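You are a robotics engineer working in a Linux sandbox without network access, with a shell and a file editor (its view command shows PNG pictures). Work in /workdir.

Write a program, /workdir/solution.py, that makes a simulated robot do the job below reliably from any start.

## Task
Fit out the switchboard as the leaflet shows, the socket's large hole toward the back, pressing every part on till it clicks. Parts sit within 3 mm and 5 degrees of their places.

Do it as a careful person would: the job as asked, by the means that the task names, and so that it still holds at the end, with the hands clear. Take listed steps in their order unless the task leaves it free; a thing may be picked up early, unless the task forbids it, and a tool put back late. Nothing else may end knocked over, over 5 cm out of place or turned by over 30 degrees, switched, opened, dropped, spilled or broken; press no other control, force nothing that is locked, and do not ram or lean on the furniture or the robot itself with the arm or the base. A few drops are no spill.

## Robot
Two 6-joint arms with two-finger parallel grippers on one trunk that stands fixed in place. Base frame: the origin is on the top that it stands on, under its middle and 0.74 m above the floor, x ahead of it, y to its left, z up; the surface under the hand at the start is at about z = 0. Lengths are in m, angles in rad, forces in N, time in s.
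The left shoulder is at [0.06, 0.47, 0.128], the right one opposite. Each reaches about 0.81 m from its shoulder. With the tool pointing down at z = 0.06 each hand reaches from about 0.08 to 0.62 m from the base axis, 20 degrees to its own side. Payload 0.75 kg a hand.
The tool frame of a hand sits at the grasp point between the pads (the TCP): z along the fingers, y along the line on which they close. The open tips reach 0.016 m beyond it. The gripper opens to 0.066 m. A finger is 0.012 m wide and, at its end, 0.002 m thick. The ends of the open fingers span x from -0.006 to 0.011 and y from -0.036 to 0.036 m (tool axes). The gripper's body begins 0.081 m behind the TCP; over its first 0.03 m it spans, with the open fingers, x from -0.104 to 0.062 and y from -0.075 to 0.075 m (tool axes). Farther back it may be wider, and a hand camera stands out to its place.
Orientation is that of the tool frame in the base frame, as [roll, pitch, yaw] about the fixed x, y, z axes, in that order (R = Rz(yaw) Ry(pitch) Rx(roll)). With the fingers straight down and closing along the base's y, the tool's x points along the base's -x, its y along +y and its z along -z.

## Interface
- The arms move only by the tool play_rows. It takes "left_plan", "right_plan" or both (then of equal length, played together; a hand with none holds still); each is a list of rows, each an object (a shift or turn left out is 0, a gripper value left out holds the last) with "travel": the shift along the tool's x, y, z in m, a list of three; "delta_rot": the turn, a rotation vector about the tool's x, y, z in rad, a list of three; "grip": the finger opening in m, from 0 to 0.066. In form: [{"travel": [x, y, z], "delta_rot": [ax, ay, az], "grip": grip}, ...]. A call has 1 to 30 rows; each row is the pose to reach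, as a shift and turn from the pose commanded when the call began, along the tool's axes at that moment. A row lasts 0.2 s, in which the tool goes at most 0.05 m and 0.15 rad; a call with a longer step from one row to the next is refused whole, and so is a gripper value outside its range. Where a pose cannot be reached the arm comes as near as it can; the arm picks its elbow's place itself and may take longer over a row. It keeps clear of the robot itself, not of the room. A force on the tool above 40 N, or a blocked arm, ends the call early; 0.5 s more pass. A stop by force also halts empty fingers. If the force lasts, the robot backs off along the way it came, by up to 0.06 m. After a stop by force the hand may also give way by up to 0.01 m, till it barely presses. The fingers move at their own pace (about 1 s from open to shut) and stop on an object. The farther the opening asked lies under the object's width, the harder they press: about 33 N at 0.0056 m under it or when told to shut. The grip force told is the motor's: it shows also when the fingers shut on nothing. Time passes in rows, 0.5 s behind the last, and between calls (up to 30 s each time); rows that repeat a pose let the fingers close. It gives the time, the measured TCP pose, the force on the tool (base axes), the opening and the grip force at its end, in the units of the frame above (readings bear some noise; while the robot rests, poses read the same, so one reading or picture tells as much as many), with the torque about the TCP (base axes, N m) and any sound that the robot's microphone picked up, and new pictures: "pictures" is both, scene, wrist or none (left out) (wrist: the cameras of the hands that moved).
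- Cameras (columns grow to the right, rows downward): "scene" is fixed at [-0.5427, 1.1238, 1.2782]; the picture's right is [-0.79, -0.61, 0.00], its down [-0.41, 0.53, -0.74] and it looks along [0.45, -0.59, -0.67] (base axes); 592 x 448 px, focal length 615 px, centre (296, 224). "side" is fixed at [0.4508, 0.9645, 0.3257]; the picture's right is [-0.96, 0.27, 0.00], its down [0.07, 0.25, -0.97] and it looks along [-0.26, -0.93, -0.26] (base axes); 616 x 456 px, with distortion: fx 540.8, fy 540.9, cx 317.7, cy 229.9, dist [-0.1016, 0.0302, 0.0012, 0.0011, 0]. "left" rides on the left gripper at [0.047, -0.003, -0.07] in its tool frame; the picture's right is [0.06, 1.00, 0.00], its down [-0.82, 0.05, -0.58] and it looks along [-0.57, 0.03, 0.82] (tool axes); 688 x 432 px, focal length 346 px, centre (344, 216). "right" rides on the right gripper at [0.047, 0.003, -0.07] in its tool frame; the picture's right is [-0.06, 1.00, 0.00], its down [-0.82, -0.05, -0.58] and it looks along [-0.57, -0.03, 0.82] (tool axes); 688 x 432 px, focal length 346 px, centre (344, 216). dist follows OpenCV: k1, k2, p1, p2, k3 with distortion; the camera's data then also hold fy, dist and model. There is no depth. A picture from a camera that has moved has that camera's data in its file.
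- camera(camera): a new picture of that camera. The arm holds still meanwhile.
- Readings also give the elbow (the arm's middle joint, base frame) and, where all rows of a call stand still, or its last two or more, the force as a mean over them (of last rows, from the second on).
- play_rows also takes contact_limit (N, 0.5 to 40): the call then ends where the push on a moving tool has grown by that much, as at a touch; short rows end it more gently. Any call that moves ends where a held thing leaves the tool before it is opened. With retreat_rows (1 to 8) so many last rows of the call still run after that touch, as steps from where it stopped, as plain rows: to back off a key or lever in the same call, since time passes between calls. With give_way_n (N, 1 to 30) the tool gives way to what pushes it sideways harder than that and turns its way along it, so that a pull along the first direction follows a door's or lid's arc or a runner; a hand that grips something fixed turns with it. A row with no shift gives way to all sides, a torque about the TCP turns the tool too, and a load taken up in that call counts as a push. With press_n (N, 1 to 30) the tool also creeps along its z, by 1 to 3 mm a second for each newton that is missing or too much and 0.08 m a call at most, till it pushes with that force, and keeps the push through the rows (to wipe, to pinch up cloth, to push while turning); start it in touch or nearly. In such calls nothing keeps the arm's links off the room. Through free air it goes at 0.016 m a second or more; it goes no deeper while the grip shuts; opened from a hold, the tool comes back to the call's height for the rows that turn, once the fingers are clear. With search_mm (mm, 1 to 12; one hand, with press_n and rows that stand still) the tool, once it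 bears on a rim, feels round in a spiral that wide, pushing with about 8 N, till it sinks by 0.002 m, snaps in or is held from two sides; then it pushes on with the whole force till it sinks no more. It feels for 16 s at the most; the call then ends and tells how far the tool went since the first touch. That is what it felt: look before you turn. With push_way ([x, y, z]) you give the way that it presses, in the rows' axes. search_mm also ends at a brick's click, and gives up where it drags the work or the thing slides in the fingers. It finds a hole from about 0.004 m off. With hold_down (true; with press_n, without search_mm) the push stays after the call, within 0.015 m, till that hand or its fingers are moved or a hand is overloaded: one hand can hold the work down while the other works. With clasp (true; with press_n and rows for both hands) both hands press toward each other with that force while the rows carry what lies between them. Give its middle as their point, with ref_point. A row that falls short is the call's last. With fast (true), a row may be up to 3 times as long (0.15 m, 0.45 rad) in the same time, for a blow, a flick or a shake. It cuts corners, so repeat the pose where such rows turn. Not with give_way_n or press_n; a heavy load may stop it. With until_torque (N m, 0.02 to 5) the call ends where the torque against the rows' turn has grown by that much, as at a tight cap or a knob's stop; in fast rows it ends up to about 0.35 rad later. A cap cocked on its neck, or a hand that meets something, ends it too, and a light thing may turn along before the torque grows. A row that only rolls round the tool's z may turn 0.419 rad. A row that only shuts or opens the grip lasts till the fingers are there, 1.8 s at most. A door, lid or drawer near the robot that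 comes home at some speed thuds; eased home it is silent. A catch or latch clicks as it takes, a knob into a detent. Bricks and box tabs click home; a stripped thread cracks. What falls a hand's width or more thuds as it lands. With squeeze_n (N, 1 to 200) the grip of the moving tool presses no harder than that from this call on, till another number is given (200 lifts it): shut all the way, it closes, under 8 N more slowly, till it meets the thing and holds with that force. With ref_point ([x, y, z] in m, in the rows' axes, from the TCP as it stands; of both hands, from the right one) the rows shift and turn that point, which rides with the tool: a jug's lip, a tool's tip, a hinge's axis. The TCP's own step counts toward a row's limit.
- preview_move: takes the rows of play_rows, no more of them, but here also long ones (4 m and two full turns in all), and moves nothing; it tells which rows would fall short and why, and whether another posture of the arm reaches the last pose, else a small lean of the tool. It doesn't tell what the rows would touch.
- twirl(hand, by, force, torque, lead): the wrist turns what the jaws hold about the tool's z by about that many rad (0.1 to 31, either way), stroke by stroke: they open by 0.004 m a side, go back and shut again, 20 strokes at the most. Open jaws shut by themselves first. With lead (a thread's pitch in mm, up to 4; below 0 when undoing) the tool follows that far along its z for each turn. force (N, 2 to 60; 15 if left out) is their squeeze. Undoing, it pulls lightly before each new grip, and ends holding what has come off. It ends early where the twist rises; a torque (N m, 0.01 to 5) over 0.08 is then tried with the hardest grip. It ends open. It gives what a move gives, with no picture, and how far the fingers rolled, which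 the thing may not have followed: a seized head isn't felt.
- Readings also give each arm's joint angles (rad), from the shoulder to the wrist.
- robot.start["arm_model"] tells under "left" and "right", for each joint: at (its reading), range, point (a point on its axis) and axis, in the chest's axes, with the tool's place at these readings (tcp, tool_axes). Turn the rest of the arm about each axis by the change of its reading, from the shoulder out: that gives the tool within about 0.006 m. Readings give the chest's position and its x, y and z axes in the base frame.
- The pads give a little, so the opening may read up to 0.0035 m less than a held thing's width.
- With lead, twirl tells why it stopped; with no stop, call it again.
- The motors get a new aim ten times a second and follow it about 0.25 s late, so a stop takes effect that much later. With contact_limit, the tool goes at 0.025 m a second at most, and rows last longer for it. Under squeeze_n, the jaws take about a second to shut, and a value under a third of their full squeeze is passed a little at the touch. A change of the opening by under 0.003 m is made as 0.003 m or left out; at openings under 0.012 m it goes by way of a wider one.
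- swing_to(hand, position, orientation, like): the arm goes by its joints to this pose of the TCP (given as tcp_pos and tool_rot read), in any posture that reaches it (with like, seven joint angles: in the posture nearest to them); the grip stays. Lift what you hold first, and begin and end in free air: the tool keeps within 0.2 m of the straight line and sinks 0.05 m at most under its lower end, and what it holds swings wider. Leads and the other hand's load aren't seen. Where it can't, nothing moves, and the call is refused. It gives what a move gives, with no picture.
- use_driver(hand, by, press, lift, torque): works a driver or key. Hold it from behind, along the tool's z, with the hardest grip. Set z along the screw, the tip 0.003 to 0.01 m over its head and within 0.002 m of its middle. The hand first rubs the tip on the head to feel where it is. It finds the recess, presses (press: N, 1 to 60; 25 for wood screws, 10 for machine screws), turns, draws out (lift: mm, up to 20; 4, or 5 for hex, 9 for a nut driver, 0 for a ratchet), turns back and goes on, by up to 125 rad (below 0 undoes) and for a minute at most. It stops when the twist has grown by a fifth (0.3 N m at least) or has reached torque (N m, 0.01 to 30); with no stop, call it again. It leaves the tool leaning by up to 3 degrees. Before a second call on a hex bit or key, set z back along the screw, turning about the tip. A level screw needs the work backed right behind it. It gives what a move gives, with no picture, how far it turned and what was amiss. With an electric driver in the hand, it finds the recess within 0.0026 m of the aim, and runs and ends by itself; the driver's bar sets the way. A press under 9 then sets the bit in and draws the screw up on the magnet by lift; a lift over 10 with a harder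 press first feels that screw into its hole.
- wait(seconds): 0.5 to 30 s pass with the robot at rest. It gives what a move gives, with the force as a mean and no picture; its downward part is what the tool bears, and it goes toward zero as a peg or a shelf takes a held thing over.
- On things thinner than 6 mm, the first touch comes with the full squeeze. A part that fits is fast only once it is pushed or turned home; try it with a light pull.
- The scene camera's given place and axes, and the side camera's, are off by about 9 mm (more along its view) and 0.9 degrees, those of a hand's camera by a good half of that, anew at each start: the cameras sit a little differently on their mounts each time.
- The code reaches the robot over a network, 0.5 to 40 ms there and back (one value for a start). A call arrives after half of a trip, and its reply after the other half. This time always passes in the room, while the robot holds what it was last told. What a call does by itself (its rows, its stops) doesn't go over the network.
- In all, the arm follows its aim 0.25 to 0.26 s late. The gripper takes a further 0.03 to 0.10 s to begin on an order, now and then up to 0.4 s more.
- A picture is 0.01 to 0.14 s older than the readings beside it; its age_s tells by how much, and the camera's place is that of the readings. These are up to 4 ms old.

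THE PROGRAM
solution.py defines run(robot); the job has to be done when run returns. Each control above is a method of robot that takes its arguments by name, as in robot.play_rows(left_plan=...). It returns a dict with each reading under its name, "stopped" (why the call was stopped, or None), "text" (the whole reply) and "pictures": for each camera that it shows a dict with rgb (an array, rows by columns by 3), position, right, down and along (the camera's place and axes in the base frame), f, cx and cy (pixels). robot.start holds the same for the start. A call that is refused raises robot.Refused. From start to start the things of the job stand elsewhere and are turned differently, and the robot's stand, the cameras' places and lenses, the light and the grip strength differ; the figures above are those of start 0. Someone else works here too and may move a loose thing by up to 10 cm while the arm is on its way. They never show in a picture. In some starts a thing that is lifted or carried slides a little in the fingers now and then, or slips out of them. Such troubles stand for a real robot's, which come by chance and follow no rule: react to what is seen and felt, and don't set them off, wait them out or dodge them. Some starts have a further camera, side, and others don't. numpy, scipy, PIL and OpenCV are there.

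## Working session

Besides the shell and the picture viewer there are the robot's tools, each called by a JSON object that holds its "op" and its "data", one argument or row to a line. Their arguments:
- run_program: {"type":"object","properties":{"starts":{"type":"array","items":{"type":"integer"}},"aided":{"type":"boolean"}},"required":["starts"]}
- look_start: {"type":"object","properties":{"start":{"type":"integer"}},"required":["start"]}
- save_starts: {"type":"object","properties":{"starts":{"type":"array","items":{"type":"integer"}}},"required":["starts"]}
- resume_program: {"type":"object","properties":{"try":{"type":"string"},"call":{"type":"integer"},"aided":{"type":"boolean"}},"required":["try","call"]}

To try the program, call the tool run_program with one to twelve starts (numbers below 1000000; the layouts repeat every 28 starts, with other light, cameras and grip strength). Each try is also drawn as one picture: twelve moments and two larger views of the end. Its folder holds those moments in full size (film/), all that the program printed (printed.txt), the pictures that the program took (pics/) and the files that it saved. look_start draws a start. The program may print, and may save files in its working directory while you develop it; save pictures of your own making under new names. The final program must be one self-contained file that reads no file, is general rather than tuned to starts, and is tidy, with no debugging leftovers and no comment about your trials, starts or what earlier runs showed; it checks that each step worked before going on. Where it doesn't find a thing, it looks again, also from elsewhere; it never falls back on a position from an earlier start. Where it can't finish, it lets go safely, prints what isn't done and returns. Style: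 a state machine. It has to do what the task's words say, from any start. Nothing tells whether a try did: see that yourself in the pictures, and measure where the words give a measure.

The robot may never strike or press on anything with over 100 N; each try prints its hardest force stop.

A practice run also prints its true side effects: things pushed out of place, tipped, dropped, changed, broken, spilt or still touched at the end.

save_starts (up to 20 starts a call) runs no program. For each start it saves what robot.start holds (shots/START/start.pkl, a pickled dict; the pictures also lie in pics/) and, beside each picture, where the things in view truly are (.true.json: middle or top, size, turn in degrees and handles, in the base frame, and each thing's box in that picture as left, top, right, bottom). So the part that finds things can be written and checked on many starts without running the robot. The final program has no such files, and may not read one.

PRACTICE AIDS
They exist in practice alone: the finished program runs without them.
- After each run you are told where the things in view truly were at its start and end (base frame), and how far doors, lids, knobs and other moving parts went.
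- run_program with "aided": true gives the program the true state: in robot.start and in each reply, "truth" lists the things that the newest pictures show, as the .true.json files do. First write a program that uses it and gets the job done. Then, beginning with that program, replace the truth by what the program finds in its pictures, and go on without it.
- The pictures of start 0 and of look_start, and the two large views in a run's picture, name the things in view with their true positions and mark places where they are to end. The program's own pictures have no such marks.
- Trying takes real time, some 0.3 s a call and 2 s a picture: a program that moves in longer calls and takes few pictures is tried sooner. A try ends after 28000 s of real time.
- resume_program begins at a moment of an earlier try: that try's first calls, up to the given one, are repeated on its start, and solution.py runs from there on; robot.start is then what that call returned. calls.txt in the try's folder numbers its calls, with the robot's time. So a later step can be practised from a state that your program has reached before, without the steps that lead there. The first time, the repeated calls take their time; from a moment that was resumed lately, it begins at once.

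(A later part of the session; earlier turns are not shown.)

```bash
cd /workdir/dev; cat src/30_view.py src/35_search.py
```

```text
# ---------------------------------------------------------------- seeing

def log_colour(rgb):
    r, g, b = np.log(rgb + 12).transpose(2, 0, 1)
    return np.dstack([r - g, b - g, g])


def colour_cast(pictures):
    """How a camera's colours differ from COLOURS, told by the table top."""
    pixels = np.vstack([log_colour(cv2.blur(p['rgb'].astype(np.float32), (3, 3)))[::4, ::4].reshape(-1, 3)
                        for p in pictures])
    table = np.array(COLOURS['table'][0])
    found = table
    for width in (0.12, 0.08, 0.05):
        near = (abs(pixels - found) < (width, width, 0.5)).all(1)
        if near.sum() > 100:
            found = np.median(pixels[near], axis=0)
    return (found - table - (0, 0, 0.15)).astype(np.float32)


class View:
    """One picture of a hand camera, and where that camera was."""

    def __init__(self, picture, camera, cast):
        self.rgb = picture['rgb'].astype(np.float32)
        self.focal = picture['f']
        self.centre = np.array([picture['cx'], picture['cy']]) - 0.5
        self.camera, self.cast = camera, cast
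        self.blind = np.zeros(self.rgb.shape[:2], np.uint8)
        self.screens = []   # shapes, with their poses, that may hide what is looked for

    def pixels(self, points):
        local = carry(inv(self.camera), points)
        return local[..., :2] / np.maximum(local[..., 2:], 1) * self.focal + self.centre

    def ray(self, pixel):
        return self.camera[:3, :3] @ np.r_[(np.asarray(pixel) - self.centre) / self.focal, 1]

    def point_at(self, pixel, height):
        ray = self.ray(pixel)
        return self.camera[:3, 3] + ray * (height - self.camera[2, 3]) / min(ray[2], -1e-3)

    def sees(self, pixels):
        at = pixels.round().astype(int)
        seen = ((at > 3) & (at < np.array(self.blind.shape[::-1]) - 4)).all(1)
        seen[seen] = self.blind[at[seen, 1], at[seen, 0]] == 0
        return seen

    def cover(self, points, margin=3):
        """Leaves out the part of the picture that the hull of these points takes."""
        hull = cv2.convexHull(np.clip(self.pixels(points), -9999, 9999).round().astype(np.int32))
        cv2.fillConvexPoly(self.blind, hull, 1)
        cv2.polylines(self.blind, [hull], True, 1, 2 * margin + 1)

    def cover_shape(self, shape, T):
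        for corners, _, _ in shape.pieces:
            self.cover(carry(T, corners))

    @cached_property
    def likeness(self):
        """For each colour a map, from 0 to 1, of how well the pixels agree with it."""
        colour = log_colour(cv2.GaussianBlur(self.rgb, (0, 0), 0.7)) - self.cast
        maps = []
        for mean, spread in COLOURS.values():
            off = (colour - np.float32(mean)) / np.float32(spread)
            maps.append(1 / (1 + (np.einsum('ijk,ijk->ij', off, off) / 7) ** 3))
        return np.array(maps)

    @cached_property
    def ground(self):
        return self.likeness[:2].max(0)

    @cached_property
    def lines(self):
        """The picture's edges, one pixel wide and weighed by their steepness."""
        light = (np.sqrt(cv2.GaussianBlur(self.rgb, (0, 0), 0.8) + 20) * 200).astype(np.int16)
        dx, dy = (cv2.Sobel(light, cv2.CV_16S, *order) for order in ((1, 0), (0, 1)))
        steep = np.hypot(dx, dy).max(2)
        return (cv2.Canny(dx, dy, 150, 300, L2gradient=True) > 0) * steep ** 2 / (steep ** 2 + 300 ** 2)

    def paint(self, shape, T, corner, size, scale=1.0):
        """Draws a shape into a window of the picture: colour numbers, 0 where it isn't."""
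        canvas = np.zeros(size[::-1], np.uint8)
        eye = carry(inv(T), self.camera[:3, 3])[2]
        points = ((self.pixels(carry(T, shape.corners)) - corner + 0.5) * scale - 0.5) * 16
        points = np.clip(points, -1e5, 1e5).astype(np.int32)
        layers, first = [], 0
        for corners, colour, flat in shape.pieces:
            low, high = corners[0, 2], corners[-1, 2]
            if not flat or eye > high:
                layers.append((-max(low - eye, eye - high, 0), first, len(corners), colour))
            first += len(corners)
        for _, first, count, colour in sorted(layers):
            hull = cv2.convexHull(points[first:first + count])
            cv2.fillConvexPoly(canvas, hull, colour, shift=4)
        return canvas


def edge_spots(shape, T, view, pitch=3.0):
    """Spots on the outline and the marks that the view should show: their places, their edges'
    outward normals in the picture, and their colours."""
    a, b, face1, face2, bevel, colour, flat = shape.edges
    local = inv(view.camera) @ T
    eye = inv(local)[:3, 3]
    front1, front2 = ((eye - a) * face1).sum(1) > 0, ((eye - a) * face2).sum(1) > 0
    length = np.linalg.norm(view.pixels(carry(T, a)) - view.pixels(carry(T, b)), axis=1)
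    count = np.where(np.where(flat, front1, front1 != front2), np.clip(length // pitch, 1, 150), 0).astype(int)
    out = unit(np.cross(b - a, a - eye))
    out *= np.sign((out * (face2 + face1 * ~flat[:, None])).sum(1))[:, None]
    edge = np.repeat(np.arange(len(a)), count)
    along = (np.arange(len(edge)) - np.repeat(count.cumsum() - count, count) + 0.5) / count[edge]
    points = (a + bevel[:, None] * out)[edge] + (b - a)[edge] * along[:, None]
    pixels, normals = view.pixels(carry(T, points)), unit((out @ local[:3, :3].T)[edge, :2])
    keep = view.sees(pixels) & ((count[edge] < 5) | (np.minimum(along, 1 - along) * length[edge] > 2.5))
    for screen, place in view.screens:
        keep[keep] = ~screen.hides(carry(inv(place) @ T, points[keep]), carry(inv(place), view.camera[:3, 3]))
    if shape.pieces:
        keep[keep] = ~shape.hides(points[keep], eye)
        column, row = (pixels + 3 * normals)[keep].round().astype(int).T
        keep[keep] = view.paint(shape, T, 0, view.blind.shape[::-1])[row, column] != colour[edge[keep]]
    return carry(T, points[keep]), normals[keep], colour[edge[keep]]


def explained(shape, T, view):
    """How many pixels of the picture's edges lie on the shape's visible edges, inner ones included."""
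    a, b, face1, face2, bevel, _, flat = shape.edges
    eye = carry(inv(T), view.camera[:3, 3])
    front1, front2, bend = ((eye - a) * face1).sum(1) > 0, ((eye - a) * face2).sum(1) > 0, (face1 * face2).sum(1)
    front = np.where(flat, front1, (front1 != front2) | front1 & (bend < 0.5))
    corner = a + (bevel / (1 + bend))[:, None] * (face1 + face2)
    points = np.vstack([np.linspace(start, start + way, int(3 * np.linalg.norm(way)) + 1)
                        for start, way in zip(corner[front], (b - a)[front])])
    pixels = view.pixels(carry(T, points[~shape.hides(points, eye)]))
    columns, rows = pixels[view.sees(pixels)].round().astype(int).T
    drawn = np.zeros_like(view.blind)
    drawn[rows, columns] = 1
    return (view.lines * cv2.dilate(drawn, np.ones((3, 3)))).sum()


def edge_evidence(shape, T, views, reach, pitch=3.0):
    """For each edge spot: how it moves across its edge as the shape moves; and, every half pixel
    across the edge, how steeply the picture changes and how well the colours there suit this edge."""
    steps = np.arange(-reach - 2, reach + 2.1, 0.5)
    evidence = [(np.zeros((0, 6)), *np.zeros((2, 0, len(steps) - 8)))]
    for view in views:
        points, normals, colours = edge_spots(shape, T, view, pitch)
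        if not len(points):
            continue
        local = carry(inv(view.camera), points)
        way = np.c_[normals, -(normals * local[:, :2]).sum(1) / local[:, 2]] * view.focal / local[:, 2:]
        way = way @ view.camera[:3, :3].T
        line = (view.pixels(points)[:, None] + steps[:, None] * normals[:, None]).astype(np.float32)
        aside = (normals[:, None, ::-1] * (1, -1)).astype(np.float32)
        profile = sum(cv2.remap(view.rgb, line + k * aside, None, cv2.INTER_LINEAR, borderMode=cv2.BORDER_REPLICATE)
                      for k in (-1, 0, 1)) / 3
        slope = np.linalg.norm(profile[:, 5:-3] - profile[:, 3:-5], axis=2) / np.sqrt(profile[:, 4:-4].mean(2) / 100 + 0.2)
        at = np.clip(line.round().astype(int), 0, np.array(view.blind.shape[::-1]) - 1)
        like = view.likeness[colours[:, None], at[..., 1], at[..., 0]]
        evidence.append((np.c_[way, np.cross(points - T[:3, 3], way)], slope, like[:, :-8] * (1 - 0.7 * like[:, 8:])))
    return [np.vstack(column) for column in zip(*evidence)]


def seek_edges(shape, T, views, stiffness, reach):
    """Poses near T at which most edge spots fall on edges, looked for by random tries; from one to
    the next, colour counts less."""
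    motion, slope, like = edge_evidence(shape, T, views, reach, 5)
    if len(motion) < 8:
        return
    motion, slope, like = (column[::len(motion) // 150 + 1] for column in (motion, slope, like))
    random = np.random.default_rng(0)
    for trust in (0.9, 0.7, 0.4, 0.0):
        suits, best = slope / (slope + 12) * (1 - trust + trust * like), np.zeros((1, 6))
        for width in (reach / 2, reach / 5, reach / 10 + 0.5, 1.0):
            spread = np.linalg.cholesky(np.linalg.inv(stiffness + motion.T @ motion / len(motion) / width ** 2 * 3))
            tries = np.vstack([best, np.repeat(best, 1600 // len(best), 0) + random.normal(size=(1600, 6)) @ spread.T])
            blur = 0.4 * width + 0.6
            soft = cv2.GaussianBlur(cv2.dilate(suits, np.ones((1, 2 * int(blur) + 1))), (4 * int(blur) + 1, 1), blur)
            at = np.clip((tries @ motion.T + reach) * 2 + 0.5, 0, 4 * reach).astype(int)
            scores = soft[np.arange(len(motion)), at].mean(1) - 0.004 * ((tries @ stiffness) * tries).sum(1)
            best = tries[np.argsort(-scores)[:20]]
        yield moved(T, best[0, :3], best[0, 3:])


def settle_on_edges(shape, T, views, stiffness, prior):
    """Draws a shape onto the nearest edges. Gives a score, the pose and the share of edges met."""
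    steps = np.arange(-5, 5.1, 0.5)
    for spread in (2, 1.5, 1, 1):
        motion, slope, like = edge_evidence(shape, T, views, 6)
        if len(motion) < 12:
            return -1.0, prior, 0.0
        peaks = (slope[:, 2:-2] >= slope[:, 3:-1]) & (slope[:, 2:-2] > slope[:, 1:-3])
        score = peaks * (slope / (slope + 12) * (0.12 + like))[:, 2:-2] * np.exp(-0.5 * (steps / spread) ** 2)
        rows, best = np.arange(len(score)), score.argmax(1)
        before, peak, after = (slope[rows, best + k] for k in (0, 2, 4))
        offset = steps[best] + np.clip((before - after) / (2 * (before - 2 * peak + after) - 1e-6), -0.5, 0.5)
        clear, step = (score.max(1) > 0.003) * peak ** 2 / (peak ** 2 + 64), np.zeros(6)
        for _ in range(4):
            weighted = motion.T * clear / (1 + ((offset - motion @ step) / (0.6 * spread)) ** 2)
            step = np.linalg.solve(stiffness + weighted @ motion, stiffness @ gap(T, prior) + weighted @ offset)
        T = moved(T, step[:3], step[3:])
    met, strayed = clear * (abs(offset - motion @ step) < 0.9), gap(prior, T)
    return np.mean(met * (0.6 + 0.4 * like[rows, best + 2])) - 0.004 * strayed @ stiffness @ strayed, T, met.mean()


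def edge_fits(shape, T, views, leeway, reach=12, axes=np.eye(3)):
    """Ways to move a shape onto its edges in the views; they may be up to `reach` pixels away. The
    leeway (mm and degrees, in the given axes) holds it back."""
    scaled = np.kron(np.eye(2), axes) / (np.array(leeway) * (1, 1, 1, DEG, DEG, DEG))
    stiffness = scaled @ scaled.T
    starts = [T, *seek_edges(shape, T, views, stiffness, reach)]
    return [settle_on_edges(shape, start, views, stiffness, T) for start in starts]


def fit_edges(*args):
    """The best of these: the pose, and the share of edges met."""
    return max(edge_fits(*args), key=lambda fit: fit[0])[1:]


class Window:
    """A shrunken part of a view in which painted shapes are compared with the colours seen."""

    def __init__(self, view, point, radius, pixels_per_mm=0.8, slide=np.inf):
        self.view, self.slide = view, slide
        per_mm = view.focal / max(carry(inv(view.camera), point)[2], 50)
        self.shrink = max(1, round(per_mm / pixels_per_mm))
        self.side = 2 * int(radius * per_mm * 1.15 / self.shrink)
        self.corner = (view.pixels(point) - self.side * self.shrink / 2).round()
        self.per_mm = per_mm / self.shrink
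        self.seen = self._cut(1 - view.blind.astype(np.float32))
        self.ground = self._cut(view.ground)
        self.gains = {}

    def _cut(self, image):
        full = self.side * self.shrink
        part = cv2.warpAffine(image, np.c_[np.eye(2), -self.corner], (full, full), flags=cv2.INTER_NEAREST)
        return cv2.resize(part, (self.side, self.side), interpolation=cv2.INTER_AREA)

    def gain(self, colour):
        """What a pixel earns if it is painted this colour (0: if it borders on the shape)."""
        if colour not in self.gains:
            if colour:
                like = self._cut(self.view.likeness[colour])
                self.gains[colour] = (1.6 * like - 0.6 - 0.6 * self.ground) * self.seen
            else:
                self.gains[colour] = 0.5 * (self.ground - 1) * self.seen
        return self.gains[colour]

    def match(self, shape, T):
        """Slides the painted shape over the window. Gives the score (mm2), its share of the best
        possible one, and the pose moved to where it fits."""
        view = self.view
        canvas = view.paint(shape, T, self.corner, (self.side, self.side), 1 / self.shrink)
        border = cv2.dilate(canvas, np.ones((5, 5))) > 0
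        x, y, w, h = cv2.boundingRect(border.astype(np.uint8))
        if not w:
            return -np.inf, 0.0, T
        canvas, border = canvas[y:y + h, x:x + w], border[y:y + h, x:x + w]
        scores = sum(cv2.matchTemplate(self.gain(colour), ((canvas == colour) & border).astype(np.float32), cv2.TM_CCORR)
                     for colour in np.unique(canvas))
        middle = carry(T, shape.middle)
        centred = self.side / 2 - (view.pixels(middle) - self.corner) / self.shrink + (x, y)
        rows, columns = np.ogrid[:scores.shape[0], :scores.shape[1]]
        astray = np.hypot(columns - centred[0], rows - centred[1]) - self.slide * self.per_mm
        _, score, _, at = cv2.minMaxLoc(scores - 100 * np.maximum(astray, 0))
        there = view.point_at(view.pixels(middle) + (np.array(at) - (x, y)) * self.shrink, middle[2])
        return score / self.per_mm ** 2, score / np.count_nonzero(canvas), moved(T, there - middle)


def nudge(window, shape, T, steps, axes=(X, Y, Z)):
    """Turns a shape about its middle, step by step, as long as it matches the window better."""
    best = window.match(shape, T)
    for step, axis in itertools.product(steps, axes):
        for sign in (1, -1):
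            spin = pose(shape.middle) @ turn(axis * step * sign) @ pose(-shape.middle)
            tried = window.match(shape, best[2] @ spin)
            if tried[0] > best[0]:
                best = tried
                break
    return best


def find_box(view, guess, shape):
    """The box's pose in a view, searched for widely round the guess; None if it isn't seen."""
    window = Window(view, guess[:3, 3], 260, 0.4)
    tries = [window.match(shape, moved(guess, Z * rise, Z * yaw * DEG))
             for yaw in range(-40, 41, 5) for rise in (-20, 0, 20)]
    best, best_met = None, 0.55
    for _, _, T in sorted(tries, key=lambda found: -found[0])[:4]:
        T = nudge(window, shape, T, (4 * DEG, 2 * DEG))[2]
        T = fit_edges(shape, T, [view], (20, 20, 20, 5, 5, 5), 16)[0]
        for pockets in (0, -1, 1):
            found, met = fit_edges(shape, T @ pose(X * pockets * PITCH), [view], (9, 9, 9, 3, 3, 3), 6)
            if met > best_met:
                best, best_met = found, met
        if best_met > 0.75:
            break
    log('   find_box %.2f' % best_met)  # dev
    return best


@dataclass(eq=False)
class Sighting:
    kind: str
    T: np.ndarray
    score: float      # how well its colours fit, in mm2
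    share: float      # and as a share of the best possible
    met: float = 0.0  # the share of its edges met in a near view

    @property
    def middle(self):
        return carry(self.T, SHAPES[self.kind].middle)


RESTS = [np.eye(3), rot(Y * 85 * DEG), rot(Y * np.pi), rot(X * 85 * DEG)]   # upright; on a side, the face, an end
KEY_COLOURS = {'main': 'red', 'switch': 'white', 'bell': 'white', 'neon': 'black', 'base': 'black', 'regulator': 'grey',
               'socket': 'ivory', 'knob': 'black', 'carrier': 'white', 'frame': 'gold'}


def ways_to_lie(kinds, fallen):
    """Each kind with the ways in which it is looked for; one that has fallen may lie in any way."""
    return [(kind, rest) for kind in sorted(set(kinds))
            for rest in RESTS[:1 if kind == 'frame' else 4 if kind in fallen else 2]]


def resting_poses(kind, rest, point):
    """A part's poses at all headings, with its middle over a point on the ground."""
    shape, upright = SHAPES[kind], rest is RESTS[0]
    for yaw in range(0, 1 if upright and kind == 'knob' else 180 if upright and kind != 'socket' else 360,
                     6 if kind == 'frame' else 18):
        R = rot(Z * yaw * DEG) @ rest
        yield pose(point - np.r_[R[:2] @ shape.middle, (shape.corners @ R[2]).min()], R)


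def explanations(view, point, ways, slide, expected=None):
    """The best ways to explain by its colours what the view shows round a point on the ground."""
    tries, windows = [], {}
    for kind, rest in ways:
        large = kind == 'frame'
        if large not in windows:
            windows[large] = Window(view, point + Z * 12, *((150, 0.6, 3 * slide) if large else (48, 0.8, slide)))
        window = windows[large]
        if (window.gain(PALETTE.index(KEY_COLOURS[kind])) > 0.3).sum() >= 80 * window.per_mm ** 2:
            matches = (window.match(SHAPES[kind], T) for T in resting_poses(kind, rest, point))
            tries.append((*max(matches, key=lambda match: match[0]), kind))
    found = []
    for rank, (_, _, T, kind) in enumerate(sorted(tries, key=lambda match: -match[0])):
        if rank < 3 or kind == expected:
            steps = np.array((3, 1.5) if kind == 'frame' else (12, 8, 4)) * DEG
            score, share, T = nudge(windows[kind == 'frame'], SHAPES[kind], T, steps)
            found.append(Sighting(kind, T, score, share))
    return sorted(found, key=lambda part: -part.score)


def spots(view, weight, blur, level):
    """The points on the ground under the peaks of a map of the picture, highest first."""
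    small = cv2.resize(weight * (view.blind == 0), None, fx=0.5, fy=0.5, interpolation=cv2.INTER_AREA)
    sigma = blur * view.focal / view.camera[2, 3] / 2
    smooth = cv2.GaussianBlur(small, (0, 0), sigma, borderType=cv2.BORDER_CONSTANT)
    rows, columns = np.nonzero((smooth == ndimage.maximum_filter(smooth, int(3 * sigma) + 1)) & (smooth > level))
    order = np.argsort(-smooth[rows, columns])
    return [view.point_at((2 * columns[k], 2 * rows[k]), 15) - Z * 12 for k in order]


def find_parts(view, ways, within):
    """The loose parts that a view shows at points that pass the test `within`. Each clear find is
    left out of the view, so that its neighbours stand out."""
    found, tried, blind = [], [], view.blind.copy()
    gold = view.likeness[PALETTE.index('gold')]
    for large, weight, blur, level in [(True, gold, 30, 0.06)] + 2 * [(False, (1 - view.ground) * (1 - 0.7 * gold), 7, 0.5)]:
        for point in spots(view, weight, blur, level):
            if not within(point) or not large and any(apart(point, other) < 12 for other in tried):
                continue
            tried += [] if large else [point]
            for part in explanations(view, point, [way for way in ways if (way[0] == 'frame') == large], 30)[:1]:
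                if part.share > 0.25 and within(part.middle):
                    found.append(part)
                    if part.share > 0.5 or large and part.share > 0.35:
                        view.cover_shape(SHAPES[part.kind], part.T)
    view.blind = blind
    return distinct(found)


def same_thing(a, b):
    if a.kind == b.kind == 'frame':
        return (abs(carry(inv(a.T), b.middle)[:2]) < (140, 45)).all()
    return 'frame' not in (a.kind, b.kind) and apart(a.middle, b.middle) < 20


def distinct(sightings):
    """Of several sightings of one thing, the best."""
    kept = []
    for one in sorted(sightings, key=lambda part: -part.score):
        if not any(same_thing(other, one) for other in kept):
            kept.append(one)
    return kept


def spun(T, angle):
    return T @ turn(Z * angle)


def settled(part):
    """The pose that a part has if it lies flat on level ground; None if it is far from any such."""
    for rest, way in itertools.product(RESTS, (1, -1)):
        up = part.T[:3, :3] @ (rest[2] * (way, way, 1))
        if up[2] > np.cos(28 * DEG):
            axes = rot(unit(np.cross(up, Z)) * np.arccos(min(up[2], 1))) @ part.T[:3, :3]
            return pose(part.middle, axes) @ pose(-SHAPES[part.kind].middle)
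    return None


def refine(view, part):
    """A part's likely poses, fitted to its edges in a near view, each with its merit."""
    shape = SHAPES[part.kind]
    window = Window(view, part.middle, 110 if part.kind == 'frame' else 40, 1.5, 4)
    for T in (spun(part.T, k * np.pi / 2) for k in range({'socket': 4, 'regulator': 2}.get(part.kind, 1))):
        fits = [(1.0, fit) for fit in edge_fits(shape, T, [view], (4, 4, 4, 10, 10, 6), 16)]
        flat = settled(Sighting(part.kind, T, 0, 0))
        if flat is not None:
            fits += [(1.15, fit) for fit in edge_fits(shape, flat, [view], (3, 3, 3, 0.3, 0.3, 5))]
        for weight, (_, T, met) in fits:
            score, share, _ = window.match(shape, T)
            if met > 0.45 and share > 0.12:
                yield weight * score * met * explained(shape, T, view) ** 0.7, Sighting(part.kind, T, score, share, met)


def examine(view, point, ways, expected):
    """What a near view shows at a point, judged by both colours and edges; None if nothing fits."""
    fits = [(merit * (1.1 if part.kind == expected else 1), part)
            for rough in explanations(view, point, ways, 16, expected) if rough.share > 0.1
            for merit, part in refine(view, rough)]
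    log('   examine', *{p.kind + ' t%.0f' % round(tilt(p.T) / DEG, -1): '%s t%.0f %.0f %.2f;' % (p.kind, tilt(p.T) / DEG, m, p.met) for m, p in sorted(fits, key=lambda f: f[0])[-25:]}.values())  # dev
    return max(fits, key=lambda fit: fit[0], default=(0, None))[1]



def askew(change, axes):
    """Whether a turn is one that parallel pads, closing along the second of these axes, would not allow."""
    return np.linalg.norm(np.cross(change[3:], axes[:, 1])) > 4 * DEG


def find_held(view, shape, T, axes, doubt):
    """A part in the fingers: its pose, and the share of its edges met. It is taken to be within some
    mm (doubt) of T, and square to the pads, unless it clearly isn't."""
    def merit(fit):
        change = np.linalg.norm(gap(T, fit[1]) * (1, 1, 1, 40, 40, 40)) / doubt
        return explained(shape, fit[1], view) * fit[2] * (1 + 0.3 / (1 + change ** 4))

    starts = [moved(T, spin=axes[:, 1] * pitch * DEG) for pitch in (0, -12, 12)]
    fits = [fit for start in starts for fit in edge_fits(shape, start, [view], (2, 0.4, 1.5, 0.25, 4, 0.25), 14, axes)]
    fits += [fit for fit in edge_fits(shape, T, [view], (3, 2, 3, 8, 8, 8), 20, axes) if askew(gap(T, fit[1]), axes)]
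    return max(fits, key=merit)[1:]


def recognise(view, kind, T):
    """Which of the parts of this size the view shows at T, and whether it is turned against T."""
    window = Window(view, carry(T, SHAPES[kind].middle), SHAPES[kind].size.max(), 1.5, 1)
    ways = [(other, quarters) for other in SHAPES if (SHAPES[other].size[:2] == SHAPES[kind].size[:2]).all()
            for quarters in range(4 if other == 'socket' else 1)]
    return max(ways, key=lambda way: window.match(SHAPES[way[0]], spun(T, way[1] * np.pi / 2))[0] + 50 * (way == (kind, 0)))
```

```bash
cd /workdir/dev; cat src/40_model.py src/50_arm.py
```

```text
# ---------------------------------------------------------------- the arm's geometry

LINKS = ((-Z, (0, 0, 0)), (Y, (60, 0, 300)), (Y, (0, 0, 300)), (-Z, (0, 0, 0)), (Y, (0, 0, 0)), (-Z, (0, 0, 200)))
WIDE = 66.0   # the gripper's full opening
TIP = 16.8    # how far the fingertips reach beyond the TCP
# Three edges of a finger in the tool frame, y counted from the finger's inner face, and their outward side.
FINGER_EDGES = (((6.03, -0.11, 16.84), (-1.6, -0.17, 16.77), (0, -1, 1)),
                ((8.32, 2.18, 16.0), (15.56, 17.92, -20.0), (1, 0, 1)),
                ((-1.6, -0.17, 16.77), (-22.38, 5.67, -40.0), (0, -1, 0)))
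GRIP_MOTOR = np.array([-106.0, 0, -122])   # its far end, in the tool frame
HAND_BODY = np.vstack([lattice((*low, 12), (*high, 12), pitch) for low, high, pitch in (
    ((-24, -75, -105), (24, 75, -60), 25), ((-106, -28, -150), (-20, 28, -95), 30),
    ((20, -25, -110), (64, 25, -72), 25), ((-35, -35, -230), (35, 35, -140), 45))])


def link_frames(shoulder, q):
    """The frames of the six joints and of the tool."""
    frames, T = [], pose(shoulder)
    for (axis, link), angle in zip(LINKS, q):
        frames.append(T @ turn(axis * angle))
        T = frames[-1] @ pose(link)
    return frames + [T]


def joints_for(shoulder, T):
    """The joint angles, elbow up, for a tool pose; None if it is out of reach."""
    x, y, z = (T[:3, 3] - 200 * T[:3, 2] - shoulder).tolist()
    out, upper, bend = math.hypot(x, y), math.hypot(60, 300), math.atan2(60, 300)
    cosine = (upper ** 2 + out ** 2 + z ** 2 - 300 ** 2) / (2 * upper * math.hypot(out, z))
    if abs(cosine) > 1:
        return None
    way, lean = math.atan2(y, x), math.atan2(out, z) - math.acos(cosine)
    fore = math.atan2(out - upper * math.sin(lean), z - upper * math.cos(lean))
    a, b, c, d = math.cos(way), math.sin(way), math.cos(fore), math.sin(fore)
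    R = np.dot(((a * c, b * c, -d), (-b, a, 0), (a * d, b * d, c)), T[:3, :3]).tolist()
    return np.array([-way, lean - bend, fore - lean + bend, -math.atan2(R[1][2], R[0][2]),
                     math.acos(min(max(R[2][2], -1), 1)), -math.atan2(R[2][1], -R[2][0])])


def gravity_torques(q):
    """Roughly what the arm's own weight puts on each joint, in N m."""
    frames = link_frames((0, 0, 0), q)
    at = np.array([T[:3, 3] for T in frames]) / 1000
    masses = (((at[1] + at[2]) / 2, 0.8, 2), ((at[2] + at[4]) / 2, 0.7, 3), (0.55 * at[4] + 0.45 * at[6], 0.7, 6))
    axes = np.array([T[:3, :3] @ axis for T, (axis, _) in zip(frames, LINKS)])
    return sum(9.81 * kg * (np.cross(Z, centre - at[:6]) * axes).sum(1) * (np.arange(6) < joints)
               for centre, kg, joints in masses)


def finger_edges(opening):
    return [(np.array(a) * (1, side, 1) + Y * side * opening / 2, np.array(b) * (1, side, 1) + Y * side * opening / 2,
             np.array(out) * (1, side, 1)) for side in (-1, 1) for a, b, out in FINGER_EDGES]


def cover_fingers(view, tool, opening):
    finger = ((8.5, 0, 17), (-2, -0.3, 17), (-26, 6.5, -50), (8.5, 3, 17), (15.6, 18, -20), (0, 40, -40))
    behind = ((15.6, 18, -20), (-26, 6.5, -50), (15.6, 120, -20), (-26, 120, -50))
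    for side, outline in itertools.product((-1, 1), (finger, behind)):
        view.cover(carry(tool, np.array(outline) * (1, side, 1) + Y * side * opening / 2))


def find_mount(pictures, openings, mount, cast):
    """The camera's true pose on the hand, told by where the pictures show the fingers."""
    views = [View(picture, np.eye(4), cast) for picture in pictures]
    fingers, tool = Shape(), inv(mount)
    for a, b, out in finger_edges(np.mean(openings)):
        a, b = carry(tool, np.array([a, b]))
        fingers.lines.append((a, b, unit(-a), tool[:3, :3] @ out, 0.0, 'black', True))
    points, normals, _ = edge_spots(fingers, np.eye(4), views[0], 12)
    shifts = np.array(list(itertools.product(np.arange(-15, 15.1), np.arange(-15, 15.1), range(-24, 25, 3))))
    pixels = views[0].pixels(points + shifts[:, None])
    light = np.log(np.mean([cv2.blur(view.rgb.max(2), (3, 3)) for view in views], axis=0) + 12)
    inside, outside = (ndimage.map_coordinates(light, (pixels + k * normals).T[::-1], order=0, mode='nearest')
                       for k in (-4, 4))
    T = pose(shifts[np.clip(outside - inside, -1, 0.8).sum(0).argmax()])
    T, met = fit_edges(fingers, T, views, (5, 5, 5, 0.6, 0.6, 0.6), 8)
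    return mount @ inv(T), met


USUAL_ERRORS = np.array([0, 0, 0, 0, 0, 0, 0.3, 2.5, 4]) / 1000


def misreading(q, errors):
    """How far the joints truly are from their readings: errors[:6], and a sag of errors[6:] per N m."""
    return errors[:6] + np.r_[0, errors[6:9], errors[8], 0] * gravity_torques(q)


def true_tool(shoulder, q, errors):
    return link_frames(shoulder, q + misreading(q, errors))[-1]


def find_joint_errors(shoulders, sightings):
    """Each arm's errors under which all sightings (arm's number, joint angles, box in the tool frame)
    show one level box. Gives them with the worst disagreement left; above 3 it is not to be trusted."""
    spread = np.array([20, 10, 15, 50, 30, 40, 1, 2, 2]) / 1000

    def misses(x):
        box, errors = pose((x[0], x[1], BOX_HEIGHT), rot(Z * x[2])), x[3:].reshape(-1, 9)
        seen = np.array([gap(box, true_tool(shoulders[k], q, errors[k]) @ T) for k, q, T in sightings])
        return np.r_[(seen * (1, 1, 1, 150, 150, 150)).ravel() / 0.4, ((errors - USUAL_ERRORS) / spread).ravel()]

    k, q, T = sightings[0]
    first = true_tool(shoulders[k], q, USUAL_ERRORS) @ T
    fit = least_squares(misses, np.r_[first[:2, 3], heading(first), np.tile(USUAL_ERRORS, len(shoulders))], x_scale='jac')
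    return fit.x[3:].reshape(-1, 9), abs(fit.fun).max() / 2


@cache
def hand_points(opening):
    """Points all over the hand, in the tool frame; a fourth column holds the margin that each needs."""
    points = []
    for z in (TIP, 12, 6, -2, -10, -20, -32, -45):
        back, front, thick, margin = (np.interp(z, (-45, -20, TIP), values) for values in
                                      ((-24, -15, -1.6), (24, 15.6, 7.5), (28, 18, 2.4), (8, 4, 0)))
        for x, y in lattice((back, opening / 2), (front, opening / 2 + thick), 12):
            points += [(x, y, z, margin), (x, -y, z, margin)]
    return np.vstack([points, HAND_BODY])


# ---------------------------------------------------------------- one arm

class Trouble(Exception):
    """A step did not work out."""


def down(yaw, pitch=0.0):
    """Tool axes with the fingers down; a pitch turns the hand camera toward straight down."""
    return rot(Z * yaw) @ rot(Y * (np.pi + pitch))


GIVE = np.array([3, 2.9, 3.2, 9, 9, 70]) / 1000   # how far each joint yields to 1 N m


def joint_lag(q):
    """How far a command has to lead each joint to hold it, and how much more to move it."""
    torque = gravity_torques(q)
    return (-np.array([0, 2.9, 3.2, 5, 5, 0]) * torque / 1000,
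            np.array([2.5, 3.5 + 1.75 * abs(torque[1]), 8.5, 4, 5, 3.5]) / 1000)


class Arm:
    """Moves one arm to true poses in spite of its misreading, sagging and sticking joints.
    It keeps the joint angles as read (q) and as commanded (aim)."""

    def __init__(self, robot, name):
        start = robot.start
        self.robot, self.name = robot, name
        self.shoulder = (np.array(start['arm_model'][name]['point'][1]) + start['chest position']) * 1000
        self.side = 1 if name == 'left' else -1
        self.errors = USUAL_ERRORS
        self.clicked = False
        self.note(start)
        self.aim = self.q
        picture = start['pictures'][name]
        axes = Rotation.from_matrix(np.array([picture[key] for key in ('right', 'down', 'along')]).T).as_matrix()
        self.mount = inv(self.as_read(self.q)) @ pose(np.array(picture['position']) * 1000, axes)
        self.cast = colour_cast([picture])

    def note(self, reply):
        axes = Rotation.from_euler('xyz', reply[self.name + '_tool_rot']).as_matrix()
        q = joints_for(self.shoulder, pose(np.array(reply[self.name + '_tcp_pos']) * 1000, axes))
        self.q = self.q if q is None else q
        self.opening = reply[self.name + '_opening'] * 1000
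        self.force = np.array(reply[self.name + '_wrist_force'])
        self.clicked |= any(sound in str(reply.get('heard')) for sound in ('snap', 'click'))
        if reply.get('heard'): log('   heard', reply['heard'])  # dev

    def as_read(self, q):
        return link_frames(self.shoulder, q)[-1]

    def tool_at(self, q):
        return true_tool(self.shoulder, q, self.errors)

    @property
    def tool(self):
        return self.tool_at(self.q)

    def bearing(self, point):
        return np.arctan2(point[1] - self.shoulder[1], point[0] - self.shoulder[0])

    def room(self, q):
        """How far a posture is from the joints' limits, from swinging the elbow out beside the robot,
        and from folding the gripper's motor against the upper arm."""
        q, fold = q.tolist(), 1
        overhang = -300 * math.sin(q[1]) * math.sin(q[0]) * self.side + 46 * abs(math.cos(q[0]))
        if q[2] > 2.1 and abs(q[5]) > 1.2:
            frames = link_frames(self.shoulder, q)
            fold = (np.hypot(*carry(inv(frames[1]) @ frames[-1], GRIP_MOTOR)[:2]) - 172) / 300
        return min((128 - overhang) / 150, fold, 2 * (1.2 - q[1]), (q[2] - 0.35) / 2, 1.9 - abs(q[3]),
                   q[4] - 0.3, 2.18 - q[4], 3.0 - abs(q[5]))

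    def room_at(self, T):
        q = joints_for(self.shoulder, T)
        return -1 if q is None else self.room(q - self.errors[:6])

    def joints(self, T):
        """The joint readings at which the tool truly is at T."""
        if self.room_at(T) < -0.02:
            raise Trouble(f'the {self.name} arm does not reach there')
        q = joints_for(self.shoulder, T)
        return q - misreading(q, self.errors)

    def drawn_in(self, q, share):
        """A posture on the way from q to one with the hand upright, high and at an easy distance."""
        easy = joints_for(self.shoulder, pose(self.shoulder + (300, 0, 110), down(0)))
        return q + share * (np.r_[q[0], easy[1:5], q[5]] - q)

    def route(self, start, end, pace=30):
        """Joint angles from start to end, about `pace` mm apart, the tool's height changing evenly."""
        first, last = self.as_read(start), self.as_read(end)
        swing = abs(end - start)
        count = int(max(swing @ (600, 600, 500, 200, 200, 0) / 50, np.linalg.norm(gap(first, last)[:3]) / pace,
                        (swing[[0, 3, 4, 5]].sum() + abs((end - start)[1:3].sum())) / 0.125)) + 1
        steps = []
        for share in np.arange(1, count + 1) / count:
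            q = start + (end - start) * share
            T = self.as_read(q)
            T[2, 3] = first[2, 3] + (last[2, 3] - first[2, 3]) * share
            level = joints_for(self.shoulder, T)
            steps.append(q if level is None or level[2] < 0.35 or self.room(level) < min(self.room(q), 0) else level)
        return steps

    def play(self, aims, grip=None):
        """Commands these joint angles, with rows in between where they lie far apart."""
        poses = [self.as_read(self.aim)]
        for aim in aims:
            step = gap(poses[-1], self.as_read(aim))
            count = int(max(np.linalg.norm(step[:3]) / 48, np.linalg.norm(step[3:]) / 0.145)) + 1
            poses += [moved(poses[-1], *(step * (k + 1) / count).reshape(2, 3)) for k in range(count)]
        fingers = {} if grip is None else {'grip': min(grip, WIDE) / 1000}
        for first in range(0, len(poses) - 1, 30):
            steps = [inv(poses[first]) @ T for T in poses[first + 1:first + 31]]
            rows = [{'travel': (T[:3, 3] / 1000).tolist(), 'delta_rot': rotvec(T[:3, :3]).tolist(), **fingers}
                    for T in steps]
            reply = self.robot.play_rows(**{self.name + '_plan': rows})
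            self.note(reply)
            if reply['stopped'] or 'out of reach' in reply['text']:
                log('   STOP', reply['stopped'], reply['text'][:400])  # dev
                self.aim = self.q
                raise Trouble(f'the {self.name} arm was stopped')
        self.aim = aims[-1]

    def follow(self, path, grip=None):
        """Leads the joints along a path, each command ahead of it by what the joint lags."""
        hold, slip = joint_lag(self.q)
        aims, reached, lead = [], self.q, np.clip(self.aim - self.q - hold, -2 * slip, 2 * slip)
        for q in path:
            hold, slip = joint_lag(q)
            way = np.sign(q - reached) * (abs(q - reached) > 0.0012)
            stiff = (way * lead > slip) & (abs(q - self.q) < 0.015)
            lead, reached = np.where((way == 0) | stiff, lead, way * slip), np.where(way == 0, reached, q)
            aims.append(reached + hold + lead)
        before = (self.q, self.aim)  # dev
        self.play(aims + aims[-1:], grip)
        moves(self.name, *before, path, aims, self.q)  # dev

    def go(self, T, within=np.inf, pace=30, grip=None):
        """Moves the tool to a pose nearby, and corrects it a few times if it isn't within so many mm."""
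        for _ in range(4):
            self.follow(self.route(self.q, self.joints(T), pace), grip)
            miss = gap(self.tool, T)
            if np.linalg.norm(miss * (1, 1, 0.4, 0, 0, 0)) < within:
                break

    def rise(self, height, pace=15):
        """Straight up as far as the arm can, to that much at most."""
        for share in (1, 0.75, 0.5, 0.25):
            if self.room_at(moved(self.tool, Z * height * share)) > -0.02:
                return self.go(moved(self.tool, Z * height * share), pace=pace)

    def bear_down(self, T, force):
        """Leads the tool down to T, and loads the joints so that it pushes straight down with so many N."""
        q = self.joints(T)
        *frames, tool = link_frames(self.shoulder, q)
        torque = np.array([np.cross(tool[:3, 3] - frame[:3, 3], -Z * force / 1000) @ frame[:3, :3] @ axis
                           for frame, (axis, _) in zip(frames, LINKS)])
        hold, slip = joint_lag(q)
        way = np.clip((self.joints(moved(T, -Z)) - q) / 0.0006, -1, 1)
        self.play([q + hold + way * slip + GIVE * torque] * 2)

    def relax(self):
        self.play([self.q + joint_lag(self.q)[0]] * 2)

    def grip(self, opening):
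        self.play([self.aim] * 2, opening)

    def reset_aim(self):
        """Makes the commanded pose known again; the hand has to be in free air."""
        aim = self.q + joint_lag(self.q)[0]
        T = self.as_read(aim)
        self.note(self.robot.swing_to(hand=self.name, position=(T[:3, 3] / 1000).tolist(),
                                      orientation=Rotation.from_matrix(T[:3, :3]).as_euler('xyz').tolist()))
        self.aim = aim

    def picture(self):
        return self.robot.camera(camera=self.name)['pictures'][self.name]

    def view(self):
        view = View(self.picture(), self.tool @ self.mount, self.cast)
        cover_fingers(view, self.tool, self.opening)
        return view

    def viewpoints(self, point, distance, yaw, pitch):
        """Tool poses whose camera has a point at that distance, clear of the fingers; the nearest
        to the given yaw and pitch first."""
        changes = itertools.product(range(-180, 180, 15), range(-40, 41, 5))
        for more_yaw, more_pitch in sorted(changes, key=lambda c: np.hypot(c[0] / 3, c[1])):
            axes = down(yaw + more_yaw * DEG, pitch + more_pitch * DEG)
            T = pose(point - axes @ (self.mount[:3, 3] + distance * (rot(-Y * 18 * DEG) @ Z)), axes)
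            if self.room_at(T) > 0.03:
                yield T
```

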